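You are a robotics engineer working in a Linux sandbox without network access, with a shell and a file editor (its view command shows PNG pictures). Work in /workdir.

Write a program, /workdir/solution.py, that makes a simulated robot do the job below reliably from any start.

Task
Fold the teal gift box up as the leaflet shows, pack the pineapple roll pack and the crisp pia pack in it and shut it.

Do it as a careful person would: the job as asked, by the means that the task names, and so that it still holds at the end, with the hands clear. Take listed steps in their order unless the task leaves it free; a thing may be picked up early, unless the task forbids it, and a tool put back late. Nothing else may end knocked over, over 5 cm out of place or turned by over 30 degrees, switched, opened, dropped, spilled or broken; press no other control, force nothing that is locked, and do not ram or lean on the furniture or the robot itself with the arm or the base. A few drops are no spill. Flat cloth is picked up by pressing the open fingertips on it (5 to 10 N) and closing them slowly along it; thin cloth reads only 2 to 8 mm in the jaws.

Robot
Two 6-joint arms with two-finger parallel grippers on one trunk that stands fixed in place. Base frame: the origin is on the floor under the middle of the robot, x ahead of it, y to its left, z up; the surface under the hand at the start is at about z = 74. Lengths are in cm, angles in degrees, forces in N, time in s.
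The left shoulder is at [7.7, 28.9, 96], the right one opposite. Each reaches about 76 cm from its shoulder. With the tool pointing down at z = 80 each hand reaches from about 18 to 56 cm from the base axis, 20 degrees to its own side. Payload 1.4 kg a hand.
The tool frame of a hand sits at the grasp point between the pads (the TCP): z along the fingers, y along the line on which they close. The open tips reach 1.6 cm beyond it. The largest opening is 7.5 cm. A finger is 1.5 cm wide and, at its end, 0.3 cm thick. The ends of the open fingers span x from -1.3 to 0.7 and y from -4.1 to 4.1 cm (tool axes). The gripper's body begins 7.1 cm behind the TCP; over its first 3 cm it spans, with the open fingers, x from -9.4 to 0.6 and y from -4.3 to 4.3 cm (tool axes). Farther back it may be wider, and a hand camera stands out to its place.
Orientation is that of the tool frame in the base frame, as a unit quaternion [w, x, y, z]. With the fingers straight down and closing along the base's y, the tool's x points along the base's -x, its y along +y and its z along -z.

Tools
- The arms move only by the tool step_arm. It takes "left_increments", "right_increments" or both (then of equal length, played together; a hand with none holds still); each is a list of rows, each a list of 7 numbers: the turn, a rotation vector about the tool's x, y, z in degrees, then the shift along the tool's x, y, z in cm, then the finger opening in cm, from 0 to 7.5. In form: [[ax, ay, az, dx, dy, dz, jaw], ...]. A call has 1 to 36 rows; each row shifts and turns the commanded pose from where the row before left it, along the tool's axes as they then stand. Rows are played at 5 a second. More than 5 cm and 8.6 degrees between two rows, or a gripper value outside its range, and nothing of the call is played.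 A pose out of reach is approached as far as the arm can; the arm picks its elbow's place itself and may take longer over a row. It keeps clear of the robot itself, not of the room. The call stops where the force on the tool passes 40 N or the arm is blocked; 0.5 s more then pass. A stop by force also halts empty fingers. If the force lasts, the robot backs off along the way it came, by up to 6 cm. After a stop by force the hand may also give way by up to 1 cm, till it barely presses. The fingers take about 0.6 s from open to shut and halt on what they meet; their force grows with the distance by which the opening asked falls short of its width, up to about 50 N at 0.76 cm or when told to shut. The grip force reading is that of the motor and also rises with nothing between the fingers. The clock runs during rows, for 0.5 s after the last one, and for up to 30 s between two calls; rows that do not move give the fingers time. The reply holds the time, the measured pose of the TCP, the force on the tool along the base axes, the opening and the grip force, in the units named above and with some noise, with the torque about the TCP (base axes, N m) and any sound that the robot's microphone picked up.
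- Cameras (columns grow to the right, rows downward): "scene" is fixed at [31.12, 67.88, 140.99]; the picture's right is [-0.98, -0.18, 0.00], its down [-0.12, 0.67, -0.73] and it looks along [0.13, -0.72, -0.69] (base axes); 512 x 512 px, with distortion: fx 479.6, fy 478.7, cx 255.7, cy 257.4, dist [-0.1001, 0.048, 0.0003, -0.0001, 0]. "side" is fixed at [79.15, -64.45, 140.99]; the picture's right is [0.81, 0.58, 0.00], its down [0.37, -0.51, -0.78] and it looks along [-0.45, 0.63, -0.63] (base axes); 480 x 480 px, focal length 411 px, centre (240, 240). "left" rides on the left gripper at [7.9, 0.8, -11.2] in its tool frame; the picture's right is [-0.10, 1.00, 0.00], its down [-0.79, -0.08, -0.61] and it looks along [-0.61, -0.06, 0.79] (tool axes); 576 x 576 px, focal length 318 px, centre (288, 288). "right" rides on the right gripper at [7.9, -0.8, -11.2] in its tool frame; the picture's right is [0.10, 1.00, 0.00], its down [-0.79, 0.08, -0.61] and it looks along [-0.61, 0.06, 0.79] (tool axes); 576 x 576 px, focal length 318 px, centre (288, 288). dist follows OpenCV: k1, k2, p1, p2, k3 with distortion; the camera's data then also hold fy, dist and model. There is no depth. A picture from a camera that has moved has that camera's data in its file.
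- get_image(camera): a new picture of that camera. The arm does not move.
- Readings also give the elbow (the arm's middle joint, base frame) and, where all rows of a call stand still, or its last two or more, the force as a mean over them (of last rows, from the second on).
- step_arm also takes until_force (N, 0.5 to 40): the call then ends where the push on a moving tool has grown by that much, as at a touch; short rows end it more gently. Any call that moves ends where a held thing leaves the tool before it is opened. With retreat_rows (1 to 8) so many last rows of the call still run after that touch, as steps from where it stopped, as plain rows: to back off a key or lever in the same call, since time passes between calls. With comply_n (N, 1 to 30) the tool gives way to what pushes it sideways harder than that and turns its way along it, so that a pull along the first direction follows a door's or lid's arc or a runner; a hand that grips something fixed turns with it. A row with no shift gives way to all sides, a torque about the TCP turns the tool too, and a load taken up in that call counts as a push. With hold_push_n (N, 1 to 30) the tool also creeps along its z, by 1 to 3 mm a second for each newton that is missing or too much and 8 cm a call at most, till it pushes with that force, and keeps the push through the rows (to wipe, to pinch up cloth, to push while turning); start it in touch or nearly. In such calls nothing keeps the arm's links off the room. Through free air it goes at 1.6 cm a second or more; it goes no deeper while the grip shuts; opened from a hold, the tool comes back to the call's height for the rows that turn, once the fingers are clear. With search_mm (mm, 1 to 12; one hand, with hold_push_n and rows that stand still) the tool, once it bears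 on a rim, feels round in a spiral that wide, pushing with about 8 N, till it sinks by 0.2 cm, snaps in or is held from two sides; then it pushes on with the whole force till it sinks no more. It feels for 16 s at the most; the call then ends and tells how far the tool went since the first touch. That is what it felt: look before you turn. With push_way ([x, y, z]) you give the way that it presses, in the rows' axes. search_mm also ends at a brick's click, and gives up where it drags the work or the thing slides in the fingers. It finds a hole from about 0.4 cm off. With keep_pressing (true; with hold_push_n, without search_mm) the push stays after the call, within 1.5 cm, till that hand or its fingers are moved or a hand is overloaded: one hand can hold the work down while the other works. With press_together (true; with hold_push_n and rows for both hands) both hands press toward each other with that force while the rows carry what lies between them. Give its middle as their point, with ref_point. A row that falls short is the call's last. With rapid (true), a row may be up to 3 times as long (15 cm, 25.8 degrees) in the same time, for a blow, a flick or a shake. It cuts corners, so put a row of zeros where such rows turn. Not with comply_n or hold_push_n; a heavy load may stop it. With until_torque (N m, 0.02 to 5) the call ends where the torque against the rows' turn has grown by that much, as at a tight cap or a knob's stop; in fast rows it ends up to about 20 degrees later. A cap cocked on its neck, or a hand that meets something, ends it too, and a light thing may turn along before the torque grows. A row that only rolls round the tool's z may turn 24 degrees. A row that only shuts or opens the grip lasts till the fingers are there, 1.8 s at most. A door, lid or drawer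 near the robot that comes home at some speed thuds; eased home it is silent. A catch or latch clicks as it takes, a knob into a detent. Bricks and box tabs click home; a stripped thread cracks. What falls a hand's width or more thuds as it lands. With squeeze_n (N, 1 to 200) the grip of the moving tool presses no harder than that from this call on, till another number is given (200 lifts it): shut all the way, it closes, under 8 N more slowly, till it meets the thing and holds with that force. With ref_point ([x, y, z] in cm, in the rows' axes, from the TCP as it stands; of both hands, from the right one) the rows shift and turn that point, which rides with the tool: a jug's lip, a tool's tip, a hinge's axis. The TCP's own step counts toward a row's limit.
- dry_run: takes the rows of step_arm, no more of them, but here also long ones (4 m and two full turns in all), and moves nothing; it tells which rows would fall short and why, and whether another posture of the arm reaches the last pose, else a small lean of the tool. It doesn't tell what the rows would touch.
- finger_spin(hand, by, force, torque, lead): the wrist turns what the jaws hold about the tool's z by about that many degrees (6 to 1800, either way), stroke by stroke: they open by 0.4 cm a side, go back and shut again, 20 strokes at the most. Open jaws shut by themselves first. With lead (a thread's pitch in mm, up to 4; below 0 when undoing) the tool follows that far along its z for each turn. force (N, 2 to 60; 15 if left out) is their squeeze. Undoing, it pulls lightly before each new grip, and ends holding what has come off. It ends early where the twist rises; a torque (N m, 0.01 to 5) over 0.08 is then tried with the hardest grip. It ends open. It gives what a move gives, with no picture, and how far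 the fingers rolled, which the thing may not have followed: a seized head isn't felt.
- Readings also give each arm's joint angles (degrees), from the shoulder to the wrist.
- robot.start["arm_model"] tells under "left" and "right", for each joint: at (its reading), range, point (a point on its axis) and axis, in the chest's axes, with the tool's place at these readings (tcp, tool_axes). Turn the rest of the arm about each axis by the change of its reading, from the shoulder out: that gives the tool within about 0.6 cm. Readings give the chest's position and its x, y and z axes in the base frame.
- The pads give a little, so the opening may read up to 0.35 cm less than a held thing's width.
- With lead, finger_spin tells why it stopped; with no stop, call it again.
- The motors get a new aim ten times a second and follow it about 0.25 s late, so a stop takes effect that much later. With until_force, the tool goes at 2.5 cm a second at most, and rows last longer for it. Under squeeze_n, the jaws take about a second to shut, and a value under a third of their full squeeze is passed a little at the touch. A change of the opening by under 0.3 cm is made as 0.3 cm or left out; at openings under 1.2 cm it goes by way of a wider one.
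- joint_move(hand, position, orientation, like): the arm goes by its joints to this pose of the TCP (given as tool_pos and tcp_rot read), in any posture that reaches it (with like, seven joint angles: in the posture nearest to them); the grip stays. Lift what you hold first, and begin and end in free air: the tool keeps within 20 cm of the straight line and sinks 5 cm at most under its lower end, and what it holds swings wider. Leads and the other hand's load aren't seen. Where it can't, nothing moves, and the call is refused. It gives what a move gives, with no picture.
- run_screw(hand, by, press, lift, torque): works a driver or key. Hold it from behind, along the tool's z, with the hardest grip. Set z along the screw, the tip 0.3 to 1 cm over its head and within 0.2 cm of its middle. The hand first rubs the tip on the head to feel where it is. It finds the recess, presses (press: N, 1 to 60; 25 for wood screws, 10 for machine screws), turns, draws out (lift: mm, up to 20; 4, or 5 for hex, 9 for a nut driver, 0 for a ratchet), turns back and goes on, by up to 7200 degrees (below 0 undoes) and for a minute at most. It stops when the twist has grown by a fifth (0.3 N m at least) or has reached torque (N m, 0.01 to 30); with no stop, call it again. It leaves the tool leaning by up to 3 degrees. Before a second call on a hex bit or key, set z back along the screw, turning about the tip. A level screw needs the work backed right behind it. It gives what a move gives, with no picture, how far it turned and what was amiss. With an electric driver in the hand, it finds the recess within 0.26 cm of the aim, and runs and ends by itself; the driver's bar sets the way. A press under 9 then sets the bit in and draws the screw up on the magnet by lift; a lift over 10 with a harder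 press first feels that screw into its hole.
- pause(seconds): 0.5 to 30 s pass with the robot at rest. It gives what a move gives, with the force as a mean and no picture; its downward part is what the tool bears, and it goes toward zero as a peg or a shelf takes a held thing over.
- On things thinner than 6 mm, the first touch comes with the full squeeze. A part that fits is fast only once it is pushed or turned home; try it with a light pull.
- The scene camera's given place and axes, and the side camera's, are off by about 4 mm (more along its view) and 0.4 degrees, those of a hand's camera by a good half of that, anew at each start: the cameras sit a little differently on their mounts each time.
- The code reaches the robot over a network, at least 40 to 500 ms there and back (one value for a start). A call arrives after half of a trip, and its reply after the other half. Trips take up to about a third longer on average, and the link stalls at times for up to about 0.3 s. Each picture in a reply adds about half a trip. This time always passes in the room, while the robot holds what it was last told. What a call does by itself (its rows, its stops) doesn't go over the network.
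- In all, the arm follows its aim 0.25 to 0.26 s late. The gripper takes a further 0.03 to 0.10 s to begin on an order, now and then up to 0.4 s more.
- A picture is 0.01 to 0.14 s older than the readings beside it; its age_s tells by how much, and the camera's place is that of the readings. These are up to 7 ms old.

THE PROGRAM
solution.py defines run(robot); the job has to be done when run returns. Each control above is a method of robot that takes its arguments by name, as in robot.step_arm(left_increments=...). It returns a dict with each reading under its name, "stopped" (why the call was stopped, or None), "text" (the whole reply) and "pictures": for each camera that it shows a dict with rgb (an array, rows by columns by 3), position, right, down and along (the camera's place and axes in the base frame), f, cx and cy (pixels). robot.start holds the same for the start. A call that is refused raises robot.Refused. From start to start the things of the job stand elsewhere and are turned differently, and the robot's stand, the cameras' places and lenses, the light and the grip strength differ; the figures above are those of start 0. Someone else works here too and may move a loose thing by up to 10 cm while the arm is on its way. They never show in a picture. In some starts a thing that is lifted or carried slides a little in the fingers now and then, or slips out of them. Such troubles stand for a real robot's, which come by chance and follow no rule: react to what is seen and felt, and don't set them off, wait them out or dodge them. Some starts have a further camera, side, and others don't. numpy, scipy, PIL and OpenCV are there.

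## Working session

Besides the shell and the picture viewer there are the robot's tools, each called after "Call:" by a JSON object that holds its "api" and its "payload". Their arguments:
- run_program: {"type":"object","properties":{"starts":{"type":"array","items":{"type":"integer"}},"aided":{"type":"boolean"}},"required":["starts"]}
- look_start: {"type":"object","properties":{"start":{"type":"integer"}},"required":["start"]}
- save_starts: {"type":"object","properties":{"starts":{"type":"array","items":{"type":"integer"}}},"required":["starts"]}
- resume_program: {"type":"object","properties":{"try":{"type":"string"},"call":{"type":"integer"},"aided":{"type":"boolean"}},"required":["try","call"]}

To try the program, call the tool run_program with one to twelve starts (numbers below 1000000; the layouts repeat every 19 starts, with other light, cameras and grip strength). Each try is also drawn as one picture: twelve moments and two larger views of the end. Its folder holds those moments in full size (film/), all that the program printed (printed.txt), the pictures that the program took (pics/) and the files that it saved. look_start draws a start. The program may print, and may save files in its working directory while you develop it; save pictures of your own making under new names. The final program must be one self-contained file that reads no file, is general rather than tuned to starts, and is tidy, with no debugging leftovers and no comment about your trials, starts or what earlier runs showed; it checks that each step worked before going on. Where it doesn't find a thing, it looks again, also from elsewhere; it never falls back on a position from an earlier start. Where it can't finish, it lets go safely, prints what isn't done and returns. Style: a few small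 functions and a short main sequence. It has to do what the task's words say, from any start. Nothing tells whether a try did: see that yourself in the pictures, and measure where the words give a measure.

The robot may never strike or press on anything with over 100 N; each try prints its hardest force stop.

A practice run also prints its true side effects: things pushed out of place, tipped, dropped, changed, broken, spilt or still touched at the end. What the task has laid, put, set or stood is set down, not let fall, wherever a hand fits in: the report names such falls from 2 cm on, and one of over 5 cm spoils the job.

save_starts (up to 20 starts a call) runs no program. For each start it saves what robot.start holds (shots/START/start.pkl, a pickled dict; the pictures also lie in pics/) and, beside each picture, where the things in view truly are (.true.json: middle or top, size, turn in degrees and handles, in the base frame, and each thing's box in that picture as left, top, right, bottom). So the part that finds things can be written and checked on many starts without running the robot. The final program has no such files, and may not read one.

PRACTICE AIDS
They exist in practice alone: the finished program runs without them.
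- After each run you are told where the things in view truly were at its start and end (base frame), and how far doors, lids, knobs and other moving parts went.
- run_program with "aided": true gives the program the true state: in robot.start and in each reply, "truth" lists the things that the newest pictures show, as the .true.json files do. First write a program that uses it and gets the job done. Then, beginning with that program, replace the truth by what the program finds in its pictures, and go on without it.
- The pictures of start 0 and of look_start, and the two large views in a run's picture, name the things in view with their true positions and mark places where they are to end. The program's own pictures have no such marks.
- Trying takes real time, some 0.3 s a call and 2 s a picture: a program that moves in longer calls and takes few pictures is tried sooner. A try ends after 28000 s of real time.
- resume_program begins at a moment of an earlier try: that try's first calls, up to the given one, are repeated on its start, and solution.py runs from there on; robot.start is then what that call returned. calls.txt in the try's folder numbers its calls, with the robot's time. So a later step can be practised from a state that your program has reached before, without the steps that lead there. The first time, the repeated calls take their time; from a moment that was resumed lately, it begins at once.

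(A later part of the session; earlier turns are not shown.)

Call:
{"api": "resume_program", "payload": {"try": "036_start0", "call": 35, "aided": true}}

```text
start 0: the program crashed; ended at 182 s after 67 calls; force stops 1, the hardest at 48 N; side effects: none; picture: runs/057_start0/film.png
truly, at the start (base frame, cm): teal gift box middle [40.6, -2.6, 74.1], turned -77.0 degrees; pineapple roll pack middle [43.1, 26.3, 74.9], turned -55.0 degrees; teal gift box inside top [41.0, -2.5, 74.3], turned -77.0 degrees; crisp pia pack middle [38.5, -33.0, 74.9], turned 35.0 degrees; teal gift box right front ear middle [34.4, -14.9, 74.1], turned to -0.0 degrees (shut 90.0, open 0.0); teal gift box left front ear middle [29.7, 5.8, 74.1], turned to -0.0 degrees (shut 90.0, open 0.0); teal gift box left wall top middle [37.3, 11.8, 74.1], turned to 0.0 degrees (shut 90.0, open 0.0); teal gift box right outer wall middle [43.1, -13.7, 74.1], turned to -0.0 degrees (shut 90.0, open 0.0); teal gift box left outer wall middle [38.1, 8.5, 74.1], turned to -0.0 degrees (shut 90.0, open 0.0); teal gift box left inner wall middle [36.6, 15.0, 74.1], turned to 0.0 degrees (shut 90.0, open 0.0); teal gift box right wall top middle [43.9, -17.0, 74.1], turned to 0.0 degrees (shut 90.0, open 0.0); teal gift box right inner wall middle [44.6, -20.3, 74.1], turned to 0.0 degrees (shut 90.0, open 0.0); teal gift box front wall middle [31.9, -4.6, 74.1], turned to 0.0 degrees (shut 90.0, open 0.0); teal gift box right back ear middle [51.6, -11.0, 74.1], turned to 0.0 degrees (shut 90.0, open 0.0); teal gift box left back ear middle [46.9, 9.7, 74.1], turned to 0.0 degrees (shut 90.0, open 0.0); teal gift box back wall middle [49.4, -0.6, 74.1], turned to -0.0 degrees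 (shut 90.0, open 0.0)
truly, at the end (base frame, cm): teal gift box middle [42.5, 1.0, 74.1], turned -90.0 degrees; pineapple roll pack middle [44.5, 27.1, 74.9], turned -38.0 degrees; teal gift box inside top [42.9, 1.0, 74.3], turned -90.0 degrees; crisp pia pack middle [38.5, -33.0, 74.9], turned 35.0 degrees; teal gift box right front ear middle [33.7, -9.6, 74.8], turned to 1.0 degrees (shut 90.0, open 0.0); teal gift box right inner wall middle [42.4, -17.0, 75.0], turned to 15.6 degrees (shut 90.0, open 0.0); teal gift box right wall top middle [42.5, -13.8, 74.2], turned to 1.1 degrees (shut 90.0, open 0.0); teal gift box right outer wall middle [42.5, -10.4, 74.2], turned to 0.0 degrees (shut 90.0, open 0.0); teal gift box front wall middle [33.7, 1.1, 74.8], turned to 12.8 degrees (shut 90.0, open 0.0); teal gift box right back ear middle [49.1, -9.6, 77.0], turned to -0.7 degrees (shut 90.0, open 0.0); teal gift box right lid wing middle [51.1, -8.5, 85.8], turned to 1.3 degrees (shut 90.0, open 0.0); teal gift box back wall middle [49.2, 1.0, 77.1], turned to 76.1 degrees (shut 90.0, open 0.0); teal gift box left inner wall middle [42.6, 19.0, 75.0], turned to 14.8 degrees (shut 90.0, open 0.0); teal gift box left front ear middle [33.9, 11.7, 74.8], turned to -0.0 degrees (shut 90.0, open 0.0); teal gift box lid middle [51.2, 1.0, 85.7], turned to 1.3 degrees (shut 90.0, open 0.0); teal gift box left wall top middle [42.6, 15.8, 74.2], turned to 0.8 degrees (shut 90.0, open 0.0)
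truly, parts that move: teal gift box right front ear turns from 90 (shut) to 0 (open) degrees: -0 at the start, -0 to 1.1 on the way, 1 at the end; teal gift box left front ear turns from 90 (shut) to 0 (open) degrees: -0 at the start, -0 to -0 on the way, -0 at the end; teal gift box left wall top turns from 90 (shut) to 0 (open) degrees: 0 at the start, 0 to 9.7 on the way, 0.8 at the end; teal gift box right outer wall turns from 90 (shut) to 0 (open) degrees: -0 at the start, -0.1 to 2.5 on the way, 0 at the end; teal gift box left outer wall turns from 90 (shut) to 0 (open) degrees: -0 at the start, -0.1 to 0.7 on the way, 0.2 at the end; teal gift box left inner wall turns from 90 (shut) to 0 (open) degrees: 0 at the start, 0 to 39.5 on the way, 14.8 at the end; teal gift box right wall top turns from 90 (shut) to 0 (open) degrees: 0 at the start, 0 to 4 on the way, 1.1 at the end; teal gift box right inner wall turns from 90 (shut) to 0 (open) degrees: 0 at the start, 0 to 42.1 on the way, 15.6 at the end
0.0, 0) B=38 LW=25
#51 pry err [-0.68 -0.6  -0.35] w 6.91 2.46 ([36.5, 0.9, 74.2], 0.0, 0) F=13 B=38
#58 pry err [-1.03 -0.27 -0.53] w 6.86 5.91 ([36.7, 0.9, 74.2], 0.0, 0) F=13 B=38 RT=4 RI=42
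#66 pry err [-0.85  0.33 -0.23] w 6.78 6.37 ([36.7, 1.1, 74.2], 0.0, 0) F=13 B=38 LT=10 LI=40 RI=16 LW=25
#69  ([36.7, 1.1, 74.2], 0.0, 0) LI=15 RI=16 LW=25
#73 around [ 0.29 -0.1   0.2 ] ([36.7, 1.1, 74.2], 0.0, 0) F=13 B=38 RI=16 LW=25
#75 pinched 0.19 ([36.9, 1.4, 74.1], 0.0, 0) F=13 B=37 RBe=16 RI=16 lid=4 LW=25 RW=10
#77 90 [-0.99  0.11  0.66] [1.1 4.4] ([35.8, 1.4, 74.3], -2.0, 1) F=13 B=85 RI=16 LW=25
#79 151 [-0.94  0.9   0.69] [1.4 4.2] ([35.5, 1.8, 74.1], 6.0, 0) F=13 B=142 LBe=-12 RBe=-14 RI=16 LW=25 RW=-3
#81 settled [-0.07  0.92  0.68] [1.1 3. ] ([36.6, 2.0, 74.2], 5.0, 0) F=13 B=144 LBe=-15 RBe=-16 RI=16 lid=2 LW=25 RW=-4
#83 back ([38.0, 1.5, 74.9], 2.0, 4) F=13 B=85 LBe=-2 RBe=2 RO=2 RI=16 LW=25
#86 free ([37.8, 1.3, 74.1], 1.0, 0) F=13 B=76 LI=15 RI=16 LW=25
#91 around ([37.8, 1.3, 74.1], 1.0, 0) F=13 B=76 LBe=-2 LI=15 LW=25
#93 pinched 0.22 ([37.5, 1.3, 74.2], 1.0, 0) F=13 B=73 LBe=-2 LI=15 lid=2 LW=5
#97 carried ([42.6, 1.0, 74.2], 0.0, 0) F=13 B=84 LBe=-2 LI=15 lid=5 LW=5
#100 free ([42.5, 1.0, 74.1], 0.0, 0) F=13 B=76 LBe=-2 LI=15 RI=16 LW=14
Traceback (most recent call last):
  File "solution.py", line 12, in run
    twist_wall(b,R,'front',b.ang.get('F',25),151,bend=15,first=42,u=3.6,v=3.8,slant=61); withdraw(R); b.see(snap=True)
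    ~~~~~~~~~~^^^^^^^^^^^^^^^^^^^^^^^^^^^^^^^^^^^^^^^^^^^^^^^^^^^^^^^^^^^^^^^^^^^^^^^^^
  File "/workdir/dev/steps.py", line 96, in twist_wall
    H.move(UP(4)@at(75,6),near(3.5),jaw=2.6); H.settle(.3,1); H.move(near(0),step=1); H.settle(.3,1); b.see('around %s'%b.err(H),snap=True)
    ~~~~~~^^^^^^^^^^^^^^^^^^^^^^^^^^^^^^^^^^
  File "/workdir/dev/core.py", line 168, in move
    play({self: self.plan(*poses, **how)}, **options)
    ~~~~^^^^^^^^^^^^^^^^^^^^^^^^^^^^^^^^^^^^^^^^^^^^^
  File "/workdir/dev/core.py", line 202, in play
    raise Trouble(reply['stopped'] or next(line for line in reply['text'].split('\n') if 'short' in line))
core.Trouble: stopped in row 22 (right hand): the force on the tool passed its limit at 48 N (the readings are from after the stop); the commanded pose is now the measured one
```

```bash
cd /workdir && cat dev/core.py && cat dev/model.py
```

```text
import cv2
import numpy as np
from scipy.spatial.transform import Rotation

TABLE = 74.0
JOINTS = [0, 1, 3, 4, 5, 6]
STICTION = np.array([.42, .95, .88, .9, .7, .75])
SAG = np.array([0, -.15, -.17, 0, 0, 0])
STIFFNESS = np.array([75, 75, 75, 11, 10, 10.])
DOWN = np.diag([-1., 1, -1])
TIP = np.array([.6, 0, 1.3])
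OPEN = 7.5
EX, EY, EZ = np.eye(3)


class Trouble(Exception):
    """A step cannot be carried on."""


def turn(axis, degrees):
    return cv2.Rodrigues(np.radians(degrees) * np.asarray(axis, float))[0]


def turn_vector(rotation):
    return np.degrees(Rotation.from_matrix(rotation).as_rotvec())


def frame(rotation=np.eye(3), origin=(0, 0, 0)):
    pose = np.eye(4)
    pose[:3, :3], pose[:3, 3] = rotation, origin
    return pose


def apply(pose, points):
    return np.asarray(points, float) @ pose[:3, :3].T + pose[:3, 3]


def gap(a, b):
    """Distance and angle between two poses."""
    cosine = (np.trace(a[:3, :3].T @ b[:3, :3]) - 1) / 2
    return np.linalg.norm(a[:3, 3] - b[:3, 3]), np.degrees(np.arccos(np.clip(cosine, -1, 1)))


def blend(a, b, share):
    twist = turn_vector(a[:3, :3].T @ b[:3, :3])
    return frame(a[:3, :3] @ turn(twist, share), a[:3, 3] + share * (b[:3, 3] - a[:3, 3]))


def attitude(heading, pitch=25, lean=0):
    """Fingers down, tilted to point along the heading by pitch and to its left by lean."""
    return turn(EZ, heading) @ turn(EX, lean) @ turn(EY, -pitch) @ DOWN


def hand_at(point, rotation, aside=0.):
    """The tool pose that puts the fingertip, or a point aside of it, at a point."""
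    return frame(rotation, np.asarray(point, float) - rotation @ (TIP + aside * EY))


class Arm:
    """Kinematics of one arm, its calibration and what it was last told."""

    def __init__(self, start, side, model):
        chest = np.array(start['chest position'])
        self.side = side
        self.zero = np.array(model['at'])[JOINTS]
        self.low, self.high = (np.array(model['range'])[JOINTS] + [3, -3]).T
        self.low[2] = 22
        self.pivots = np.array(model['point'])[JOINTS] + chest
        axes = np.array(model['axis'])[JOINTS]
        self.axes = axes / np.linalg.norm(axes, axis=1)[:, None]
        self.home = frame(Rotation.from_matrix(np.array(model['tool_axes']).T).as_matrix(), model['tcp'] + chest)
        self.error = np.zeros(9)
        self.jaw = OPEN
        self.read(start)
        self.rebase()

    def chain(self, joints):
        link, axes, pivots = np.eye(4), [], []
        for axis, pivot, angle in zip(self.axes, self.pivots, joints - self.zero):
            axes.append(link[:3, :3] @ axis)
            pivots.append(apply(link, pivot))
            rotation = turn(axis, angle)
            link = link @ frame(rotation, pivot - rotation @ pivot)
        return link @ self.home, np.array(axes), np.array(pivots)

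    def invert(self, pose, joints, offset=0):
        for _ in range(40):
            now, axes, pivots = self.chain(joints)
            miss = np.r_[pose[:3, 3] - now[:3, 3], 15 * np.radians(turn_vector(pose[:3, :3] @ now[:3, :3].T))]
            if np.linalg.norm(miss) < .01:
                break
            slope = np.r_[np.cross(axes, now[:3, 3] - pivots).T, 15 * axes.T]
            change = np.degrees(np.linalg.solve(slope.T @ slope + .3 * np.eye(6), slope.T @ miss))
            joints = np.clip(joints + change * min(1, 25 / np.abs(change).max()), self.low + offset, self.high + offset)
        return joints, np.linalg.norm(miss)

    def true_pose(self, joints=None, error=None):
        error = self.error if error is None else error
        return frame(origin=error[6:9]) @ self.chain((self.joints if joints is None else joints) + error[:6])[0]

    def solve(self, pose, near, slack=.3):
        joints, miss = self.invert(frame(origin=-self.error[6:9]) @ pose, near + self.error[:6], self.error[:6])
        if miss > slack:
            raise Trouble(f'the {self.side} hand cannot reach {np.round(pose[:3, 3])}')
        return joints - self.error[:6]

    def read(self, reply):
        w, x, y, z = reply[self.side + '_tcp_rot']
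        self.reading = frame(Rotation.from_quat([x, y, z, w]).as_matrix(), reply[self.side + '_tool_pos'])
        self.joints = self.invert(self.reading, np.array(reply[self.side + '_joint angles'])[JOINTS])[0]
        self.width = reply[self.side + '_width']
        self.force = np.array(reply[self.side + '_contact_force'])
        self.torque = np.array(reply[self.side + '_wrist_torque'])

    def rebase(self):
        """Carry on from where the arm stands."""
        self.sent, self.aim, self.goal = self.reading, self.joints, self.true_pose()
        self.drag, self.trim, self.push = np.zeros(6), np.zeros(6), np.zeros(3)

    def order(self):
        """The pose to command so that the soft joints come to their aim against friction and load."""
        pose, axes, pivots = self.chain(self.aim)
        torque = np.cross(axes, (apply(pose, TIP) - pivots) / 100) @ self.push
        return self.chain(self.aim + self.drag + self.trim + SAG + np.degrees(torque / STIFFNESS))[0]

    def rows(self):
        """Rows from the last commanded pose to the present order."""
        start, end = self.sent, self.order()
        distance, angle = gap(start, end)
        count = int(max(distance / 4.8, angle / 8.3)) + 1
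        twist, shift = turn_vector(start[:3, :3].T @ end[:3, :3]) / count, (end[:3, 3] - start[:3, 3]) / count
        self.sent = end
        return [[*twist.tolist(), *(shift @ start[:3, :3] @ turn(twist, i)).tolist(), float(self.jaw)]
                for i in range(count)]

    def tip(self, aside=0.):
        return apply(self.true_pose(), TIP + aside * EY)


class Hand(Arm):
    """An arm that moves."""

    def __init__(self, robot, side, model=None):
        super().__init__(robot.start, side, model or robot.start['arm_model'][side])
        self.robot, self.heard = robot, ''
        self.sign = 1 if side == 'left' else -1

    def plan(self, *poses, jaw=None, push=(0, 0, 0), step=3., swing=7., rest=1, slack=.3):
        """Rows through the poses; push is the force to exert, one for all poses or one for each."""
        pushes = np.broadcast_to(np.asarray(push, float), (len(poses), 3))
        way, aim, goal, force = [], self.aim, self.goal, self.push
        for pose, wanted in zip(poses, pushes):
            distance, angle = gap(goal, pose)
            count = int(max(distance / step, angle / swing, np.linalg.norm(wanted - force) / 9)) + 1
            for share in np.arange(1, count + 1) / count:
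                aim = self.solve(blend(goal, pose, share), aim, slack)
                way.append((aim, force + share * (wanted - force)))
            goal, force = pose, wanted
        self.goal, self.jaw, rows = goal, self.jaw if jaw is None else jaw, []
        for aim, self.push in way:
            self.drag = np.clip(self.drag + 10 * (aim - self.aim), -STICTION, STICTION)
            self.aim, self.trim = aim, self.trim * .7
            rows += self.rows()
        return rows + rest * self.rows()

    def move(self, *poses, **how):
        options = {name: how.pop(name) for name in ('squeeze_n',) if name in how}
        play({self: self.plan(*poses, **how)}, **options)

    def settle(self, within=.15, tries=3, limit=2.):
        """Correct what friction and load have left of the way to the goal."""
        for _ in range(tries):
            if np.linalg.norm(self.tip() - apply(self.goal, TIP)) < within:
                break
            miss = self.aim - self.joints
            off = np.abs(miss) > [.08, .1, .1, .2, .2, .3]
            onward = miss * self.drag > .5 * np.abs(miss) * STICTION
            self.trim = np.clip(self.trim + off * miss * np.where(onward, 1, .4), -limit * 20 / STIFFNESS ** .6, limit * 20 / STIFFNESS ** .6)
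            self.drag = np.where(off, np.sign(miss) * STICTION, self.drag)
            play({self: self.rows() + self.rows()})

    def grip(self, jaw, squeeze=200, rest=4):
        self.jaw = jaw
        play({self: self.rows() + (rest - 1) * self.rows()}, squeeze_n=squeeze)


def play(plans, **options):
    """Play the rows of one hand or of both together."""
    length = max(map(len, plans.values()))
    plans = {hand: rows + (length - len(rows)) * [[0.] * 6 + [float(hand.jaw)]] for hand, rows in plans.items()}
    robot = next(iter(plans)).robot
    for first in range(0, length, 36):
        reply = robot.step_arm(**{hand.side + '_increments': rows[first:first + 36] for hand, rows in plans.items()},
                               **options)
        held_up = reply['stopped'] or 'short' in reply['text']
        for hand in plans:
            hand.read(reply)
            hand.heard += reply['text']
            if held_up:
                hand.rebase()
        if held_up:
            raise Trouble(reply['stopped'] or next(line for line in reply['text'].split('\n') if 'short' in line))
from core import *

CARD = .3


def mirrored(half):
    return half + [(x, -y) for x, y in half[::-1]]


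def blank_panels():
    """Each panel of the flat blank: its parent, its crease (a point and an axis) and its outline."""
    ear = [(6.15, 8), (6.15, 13.4), (10, 13.4), (11.55, 10.7), (11.65, 8)]
    panels = {
        'base': (None, (0, 0), EX, mirrored([(-5.85, 8.25), (5.85, 8.25)])),
        'front': ('base', (-5.85, 0), EY, mirrored([(-10.85, .3), (-11.3, .9), (-11.85, 1), (-11.85, 8), (-5.85, 8)])),
        'back': ('base', (5.85, 0), -EY, mirrored([(5.85, 8), (11.95, 8)])),
        'lid': ('back', (11.95, 0), -EY, mirrored([(11.95, 7.2), (23.4, 7.2)])),
        'tuck': ('lid', (23.4, 0), -EY, mirrored([(23.4, 6.7), (26.8, 6.7), (27.9, 6.4), (28.55, 5.6), (28.8, 4.7)]))}
    for side, sign in ('left', 1), ('right', -1):
        for name, parent, outline in (
                ('front ear', 'front', [(-x, y) for x, y in ear[::-1]]),
                ('back ear', 'back', ear),
                ('wing', 'lid', [(12, 7.2), (12.6, 8.8), (13.5, 10), (15, 11.3), (16.8, 12.35), (20.6, 12.35), (22.7, 7.2)]),
                ('outer', 'base', [(-5.85, 8.25), (-5.85, 14.35), (5.85, 14.35), (5.85, 8.25)]),
                ('top', f'{side} outer', [(-5.6, 14.35), (-5.6, 15.1), (5.6, 15.1), (5.6, 14.35)]),
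                ('inner', f'{side} top', [(-5.4, 15.1), (-5.25, 20.9), (5.25, 20.9), (5.4, 15.1)])):
            outline = [(x, sign * y) for x, y in outline][::sign]
            panels[f'{side} {name}'] = (parent, outline[0], sign * EX, outline)
    return panels


PANELS = blank_panels()


def panel_pose(name, folds):
    """Where a panel of the flat blank goes in the box's frame when the creases stand at these angles."""
    parent, point, axis, _ = PANELS[name]
    if parent is None:
        return np.eye(4)
    pivot, rotation = np.array([*point, CARD / 2]), turn(axis, folds.get(name, 0))
    return panel_pose(parent, folds) @ frame(rotation, pivot - rotation @ pivot)
```

```bash
cd /workdir && cat dev/steps.py && cat dev/h.py && cat solution.py
```

```text
from model import *
UP=lambda h: frame(origin=(0,0,h))
def rest_pose(H): return frame(attitude(-H.sign*20,10),(30,H.sign*30,TABLE+21))
def withdraw(H):
    H.move(UP(max(TABLE+16-H.goal[2,3],0))@H.goal, rest_pose(H), step=4, slack=6)
def shift_blank(b,goal):
    def peg(H,box,y,z): return hand_at(apply(box,(12.3+.4*(y-9),H.sign*y,z)),attitude(-H.sign*90,30,H.sign*40))
    play({H:H.plan(peg(H,b.box,11,7),peg(H,b.box,11,1.2),jaw=0) for H in b.hands})
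    play({H:H.plan(peg(H,b.box,11,.1),step=.5,push=-3*EZ) for H in b.hands})
    print([b.err(H) for H in b.hands])
    d,a=gap(b.box,goal); n=int(max(d/1.,a/3))+2
    play({H:H.plan(peg(H,b.box,8.7,.1),*[peg(H,blend(b.box,goal,s),8.7,.1) for s in np.arange(1,n+1)/n],push=-3*EZ) for H in b.hands})
    print([b.err(H) for H in b.hands])
    for H in b.hands: H.settle(.3,2)
    print([b.err(H) for H in b.hands])
    play({H:H.plan(peg(H,goal,10.5,.3),peg(H,goal,10.5,7)) for H in b.hands})
def pry(b,H,edge,out,heading,pitch=15,top=38,F=22):
    out=np.array([*out,0.]); s=np.sign(turn(EZ,heading)@EY@out); foot=np.array([*edge,.3])+out*(.7-OPEN)
    def at(z,lift,width=OPEN): return b.box@hand_at(foot+z*EZ,attitude(heading,pitch,s*lift),-s*width/2)
    H.move(at(6,-1.5),at(1.2,-1.5),jaw=OPEN,squeeze_n=200); H.settle()
    H.move(at(.1,-1.5),at(0,-1.5),push=[-3*EZ,-F*EZ],step=.5); e=b.err(H)
    H.move(at(0,1.5,6.8),push=-F*EZ,jaw=0,swing=.5,squeeze_n=4); w=H.width
    H.move(at(0,top,6.7),push=-F*EZ,swing=3,squeeze_n=8); b.state('pry err %s w %.2f %.2f'%(e,w,H.width))
    H.move(at(.2,top,6.6),at(2,top),at(8,top/2),jaw=OPEN,squeeze_n=200)
def hold(b,H,point,rotation,force=20,jaw=OPEN,tilt=(0,0)):
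    at=lambda z:b.box@hand_at((*point,z),rotation)
    H.move(at(7),at(1.3),jaw=jaw); H.move(at(.4),at(.2),push=[-3*EZ,(*tilt,-force)],step=.5)
def release(H,up=7): H.move(UP(.3)@H.goal,UP(up)@H.goal)
def crease(length,angle): return .022*length*min(angle,.37*angle+8.2)
def sweep(b,H,hinge,out,width,length,rotation,end,r=None,pre=11):
    """hinge on the table"""
    r=r or width-1.2; out=np.array([*out,0.]); o=np.array([*hinge,.15]); Rb=b.box[:3,:3]
    def along(a): return np.cos(np.radians(a))*out+np.sin(np.radians(a))*EZ
    def at(a,r): return b.box@hand_at(o+r*along(a)-.55*along(a+90),rotation)
    low=lambda r,z:b.box@hand_at(o+r*out+(z-.15)*EZ,rotation)
    H.move(low(width+1.2,7),low(width+1.2,1.2),jaw=0); H.move(low(width+1,.3),step=.5); H.settle()
    H.move(low(r,.3),step=.5); b.state('under %s'%b.err(H))
    A=np.linspace(15,end,15)
    H.move(*[at(a,r) for a in A],push=[Rb@along(a+90)*crease(length,a)/r for a in A]); b.state('swept %s'%b.err(H))
    H.settle(); b.state('settled %s'%b.err(H))
    return at
def lid_frame(wall,lid):
    """lid frame in box frame: origin at lid hinge, x along the lid"""
    return frame(turn(EY,-wall),(5.85,0,.15))@frame(turn(EY,-lid),(6.1,0,0))
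def back_at(b,w,d,y,pitch=0,lean=55,off=.55): return b.box@hand_at(apply(lid_frame(w,0),(d,y,-off)),attitude(0,pitch,-lean))
def back_force(b,w,d,side=0): return b.box[:3,:3]@(turn(EY,-w)@EZ*(crease(16,w)+9*np.cos(np.radians(w)))/(6.1+d)-side*EY)
def back_wall1(b):
    L,R=b.hands
    def at(w,y,d=3.8,off=.25,lid=0): return b.box@hand_at(apply(lid_frame(w,lid),(d,y,-off)),attitude(0,max(10-w/5,0),-55))
    hold(b,R,(-2.2,-4),attitude(75,30),15,jaw=6.5); b.see('held')
    L.move(UP(7)@at(0,13.2,4.3,-.15),UP(1)@at(0,13.2,4.3,-.15),jaw=0); L.move(at(0,13,4.3,-.25),step=.5); L.settle()
    L.move(at(0,11,4.3,-.25),at(0,9.8,4.3,-1),at(0,8.5,4,-.7),at(0,7.2,3.8,-.3),push=-2*EY,step=.5); b.state('under %s'%b.err(L))
    for W in ([8,15,22],[32,42,55],[68,80,92]):
        L.move(*[at(w,6.8,lid=w/7) for w in W],push=[back_force(b,w,3.8,2) for w in W],step=1); b.state('%s %s'%(W[-1],b.err(L)))
    L.settle(.6,1); b.state('settled %s %s'%(b.err(L),L.trim))
    L.move(at(75,6.8),at(55,7),at(38,7.3),at(36,10,3.8,1),at(36,14,3.8,1)); b.see('back')
    release(R)
def bulldoze(b,H,goal):
    at=lambda box,x,z:box@hand_at((x,0,z),attitude(0,25))
    H.move(at(b.box,3,7),at(b.box,4.5,1.5),jaw=OPEN); H.move(at(b.box,4.8,.4),step=.5,push=-2*EZ)
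    H.move(at(b.box,6,.4),at(goal,6,.4),step=1,push=[(1,0,-2),(2,0,-2)]); H.settle(.4,1); b.see('pushed %s'%b.err(H))
    H.move(at(goal,6,1),at(goal,6,2),at(goal,4,8),step=1); b.see()
def back_wall2(b):
    L,R=b.hands; at=lambda *a:back_at(b,*a)
    hold(b,R,(-4.2,-4.6),attitude(-42,2,54),12,jaw=0,tilt=(2,2)); b.see('held %s'%b.where(R))
    L.move(at(38,3,14,5,55,3),at(38,2.5,4.8,5,55,3))
    for way in ([(48,2.5,3),(60,2.5,0),(72,2.3,0),(85,2,0),(100,1.3,0)],[(115,.3,0),(130,-.5,0),(143,-.7,0)]):
        L.move(*[at(w,d,4.8,p,52) for w,d,p in way],push=[back_force(b,w,d) for w,d,p in way]); b.state('%s %s'%(way[-1][0],b.err(L)))
    L.settle(.2); b.state('settled %s %s'%(b.err(L),L.trim)); b.snap('side')
    L.move(*[at(w,0,4.8,0,52) for w in (125,105,85,70)],at(65,1,4.8,0,52,2.5),at(65,2,14,0,52,2.5)); b.see('done')
    R.move(UP(.3)@R.goal,UP(6)@R.goal); b.see('free',snap=True)
def front_wall(b,end=143,y=-2):
    L,R=b.hands; Rb=b.box[:3,:3]
    along=lambda a:turn(EY,a)@-EX
    def pose(p,lean,pitch=25): return b.box@hand_at(p,attitude(90,pitch,-lean),1.2)
    def at(a,r,off=.1): return pose((-5.85,y,.15)+r*along(a)-off*along(a+90),np.interp(a,(30,90,140),(19,32,46)),np.interp(a,(60,120),(25,40)))
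    def rep(t): b.look('right'); b.state('%s %s %s'%(t,b.where(R,1.2),R.force))
    R.move(pose((-13,y,7),17),pose((-13,y,1.5),17),jaw=2.4)
    hold(b,L,(2.8,1.3),attitude(-75,42),13,jaw=0)
    R.move(pose((-12.8,y,.4),17),step=.5); R.settle(.3,1); rep('down')
    for A in ([3,10,20,30],[40,50,60,70],[80,90,100,110],np.linspace(120,end,4)):
        R.move(*[at(a,4.8) for a in A],step=1,push=[Rb@(along(a+90)*crease(16,a)/np.interp(a,(50,90),(6,4.8))-along(a)*np.interp(a,(50,90),(1.5,0))) for a in A]); rep(A[-1])
    R.settle(.2); b.see('settled %s'%b.err(R),snap=True)
    R.move(*[at(a,4.8) for a in (125,105,90,75)],at(68,5.5,.5),UP(6)@at(68,5.5,.5)); b.see('done',snap=True)
def ear_grip(wall,H,u=3.5,v=3.2,slant=58):
    """tool pose on the flat blank"""
    up,out=(EX if wall=='back' else -EX),H.sign*EY; c,s=np.cos(np.radians(slant)),np.sin(np.radians(slant))
    z,x=-c*up-s*out,c*out-s*up
    return hand_at((5.85+u)*up+(8+v)*out+.15*EZ,np.c_[x,np.cross(z,x),z])
def twist_wall(b,H,wall,start,end=150,squeeze=30,bend=12,drift=0,first=None,**grip):
    box=b.box; n=f'{H.side} {wall} ear'; G=ear_grip(wall,H,**grip); first=first or start
    def at(w,back=0,sink=0):
        e=np.interp(w,(first,90,150),(bend,0,-18))
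        return frame(origin=(np.interp(w,(90,end),(0,drift)),0,-sink))@box@panel_pose(n,{wall:w,n:e})@frame(origin=(0,H.sign*back,0))@G
    def near(back): return hand_at(apply(box@panel_pose(n,{wall:start})@frame(origin=(0,H.sign*back,0))@G,TIP),at(first)[:3,:3])
    H.move(UP(4)@at(75,6),near(3.5),jaw=2.6); H.settle(.3,1); H.move(near(0),step=1); H.settle(.3,1); b.see('around %s'%b.err(H),snap=True)
    H.grip(0,squeeze); b.see('pinched %.2f'%H.width)
    for W in (np.linspace(first,90,7),np.linspace(90,end,8)[1:]):
        H.move(*[at(w,0,.2) for w in W],push=-2.5*EZ); b.see('%.0f %s %s'%(W[-1],b.err(H),np.round(gap(H.true_pose(),H.goal),1)))
    H.settle(.2,1); b.see('settled %s %s'%(b.err(H),np.round(gap(H.true_pose(),H.goal),1)),snap=True)
    box=frame(origin=(drift,0,0))@box; drift=0; bend=0
    H.move(*[at(w,0,.2) for w in np.linspace(end,82,8)[1:]],push=-EZ); b.see('back')
    H.move(at(82),jaw=2.6,rest=3); H.move(at(82,4),UP(5)@at(82,6)); b.see('free')
def carry(b,H,wall,goal,slant=53):
    c,s=np.cos(np.radians(slant)),np.sin(np.radians(slant)); out=H.sign*EY; z,x=-c*EX-s*out,c*out-s*EX
    at=lambda box,y,off=0,w=wall:box@panel_pose('lid',{'back':w})@hand_at((17.2,H.sign*y,.15+off),np.c_[x,np.cross(z,x),z])
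    H.move(at(b.box,14,1),jaw=6,slack=3); H.move(at(b.box,5.5,1),at(b.box,5.5),step=1.5,slack=3); H.settle(.3,1); b.see('around')
    H.grip(0,40); b.see('pinched %.2f'%H.width,snap=True)
    H.move(at(goal,5.5,0,88),step=1); H.settle(.2,2); b.see('carried')
    H.grip(5); H.move(at(goal,14,0,85),slack=3); b.see('free')
import sys,glob,copy,pickle,os; sys.path.insert(0,'/workdir/dev')
from core import *
np.set_printoptions(precision=2,suppress=True,linewidth=200)
CAL0={'left':[-0.95,-0.21,1.9,-7.2,-2.07,-0.49,-2.21,-0.16,0.4],'right':[-0.45,-0.13,0.87,1.48,-0.58,2.97,0.82,-0.31,-0.23]}
SHORT={'front wall':'F','back wall':'B','left front ear':'LFe','right front ear':'RFe','left back ear':'LBe','right back ear':'RBe','left outer wall':'LO','left wall top':'LT','left inner wall':'LI','right outer wall':'RO','right wall top':'RT','right inner wall':'RI','lid':'lid','left lid wing':'LW','right lid wing':'RW','tuck flap':'tk'}
KEYS=('sent','aim','goal','drag','trim','push','jaw','error')
class Spy:
    def __init__(s,robot,dev): s._r=robot; s._d=dev; s.start=robot.start; s.Refused=robot.Refused
    def __getattr__(s,n):
        f=getattr(s._r,n)
        def g(**k):
            r=f(**k); s._d.after(n,k,r); return r
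        return g
class Dev:
    def __init__(s,robot,start=0,parent=None):
        s.robot=Spy(robot,s); m=pickle.load(open(f'/workdir/shots/{start}/start.pkl','rb'))['arm_model']
        s.L,s.R=(Hand(s.robot,h,m[h]) for h in('left','right')); s.hands=[s.L,s.R]; s.states={}; s.n=0; s.npic=0; s.truth=robot.start.get('truth'); s.ang={}
        s.out=open('log.txt','a'); s.clock=robot.start['clock']; s.box=None
        for H in s.hands: H.error=np.array(CAL0[H.side]); H.rebase()
        if parent:
            st=pickle.load(open(glob.glob(f'/workdir/runs/{parent}*/state.pkl')[0],'rb')); k=min(st,key=lambda k:abs(k-s.clock)); print('resume',k,s.clock)
            for H in s.hands: H.__dict__.update(copy.deepcopy(st[k][H.side]))
            s.box=st[k]['box']; s.ang=dict(st[k].get('ang',{})); s.n=st[k]['n']; s.states={a:v for a,v in st.items() if a<=k}
        else: s.upd()
    def after(s,n,k,r):
        s.n+=1
        if r.get('truth') is not None: s.truth=r['truth']
        if n=='step_arm':
            s.last=r
            for H in s.hands: H.read(r)
            s.clock=r['clock']; s.states[s.clock]={H.side:copy.deepcopy({k:getattr(H,k) for k in KEYS}) for H in s.hands}; s.states[s.clock].update(box=s.box,n=s.n,ang=dict(s.ang))
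            pickle.dump(s.states,open('state.pkl','wb'))
            snd=[l for l in r['text'].split('\n') if 'sound' in l or 'click' in l or 'heard' in l]
            if snd: print(s.n,snd)
            print(s.n,r['clock'],[(r[h+'_contact_force'],r[h+'_width'],s.where(H).round(1).tolist(),np.round(gap(H.sent,H.reading),1).tolist()) for h,H in zip(('left','right'),s.hands)],[h[0] for h in k if 'incr' in h],file=s.out,flush=True)
    def upd(s):
        for t in s.truth or []:
            if t['name']=='teal gift box': s.box=frame(turn(EZ,t['yaw']+90),[*t['centre'][:2],74])
    def look(s,cam): return s.robot.get_image(camera=cam)['pictures'][cam]
    def see(s,tag='',cam='side',snap=False):
        p=s.look(cam); s.upd(); s.state(tag)
        if snap: s.keep(p,cam)
    def state(s,tag=''):
        a={}; bx=None
        for t in s.truth or []:
            n=t['name'][14:]
            if n in SHORT: a[SHORT[n]]=t['now']
            if t['name']=='teal gift box': bx=(t['centre'],t['yaw']+90,t['tilt'])
        s.ang.update(a); print(f"#{s.n} {tag} {bx} "+' '.join(f'{k}={a[k]:.0f}' for k in SHORT.values() if k in a and abs(a[k])>1.5))
    def keep(s,p,c):
        s.npic+=1; pickle.dump((p,s.box,{H.side:(H.true_pose(),H.reading,H.jaw) for H in s.hands},s.truth),open(f'snap{s.npic:02d}_{c}.pkl','wb'))
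    def snap(s,*cams):
        for c in cams or ('scene','side'): s.keep(s.look(c),c)
    def where(s,H,aside=0): return apply(np.linalg.inv(s.box),H.tip(aside))
    def err(s,H): return H.tip()-apply(H.goal,TIP)
import sys; sys.path.insert(0,'/workdir/dev')
from h import *; from steps import *
def run(robot):
    b=Dev(robot,parent='036'); L,R=b.hands
    withdraw(L); b.see(); bulldoze(b,R,frame(origin=(35,1,74)))
    b.box=b.box if b.truth else frame(origin=(35.5,1,74))
    pry(b,R,(-11.85,-3.5),(-1,0),90,15,46); pry(b,R,(0,-20.9),(0,-1),0,15,42); withdraw(R)
    pry(b,L,(0,20.9),(0,1),0,15,42); withdraw(L); b.see()
    twist_wall(b,R,'back',b.ang.get('B',39),151,bend=18); withdraw(R)
    carry(b,L,b.ang.get('B',75),frame(origin=(42.5,1,74))); withdraw(L)
    b.box=b.box if b.truth else frame(origin=(42.5,1,74))
    twist_wall(b,R,'front',b.ang.get('F',25),151,bend=15,first=42,u=3.6,v=3.8,slant=61); withdraw(R); b.see(snap=True)
```

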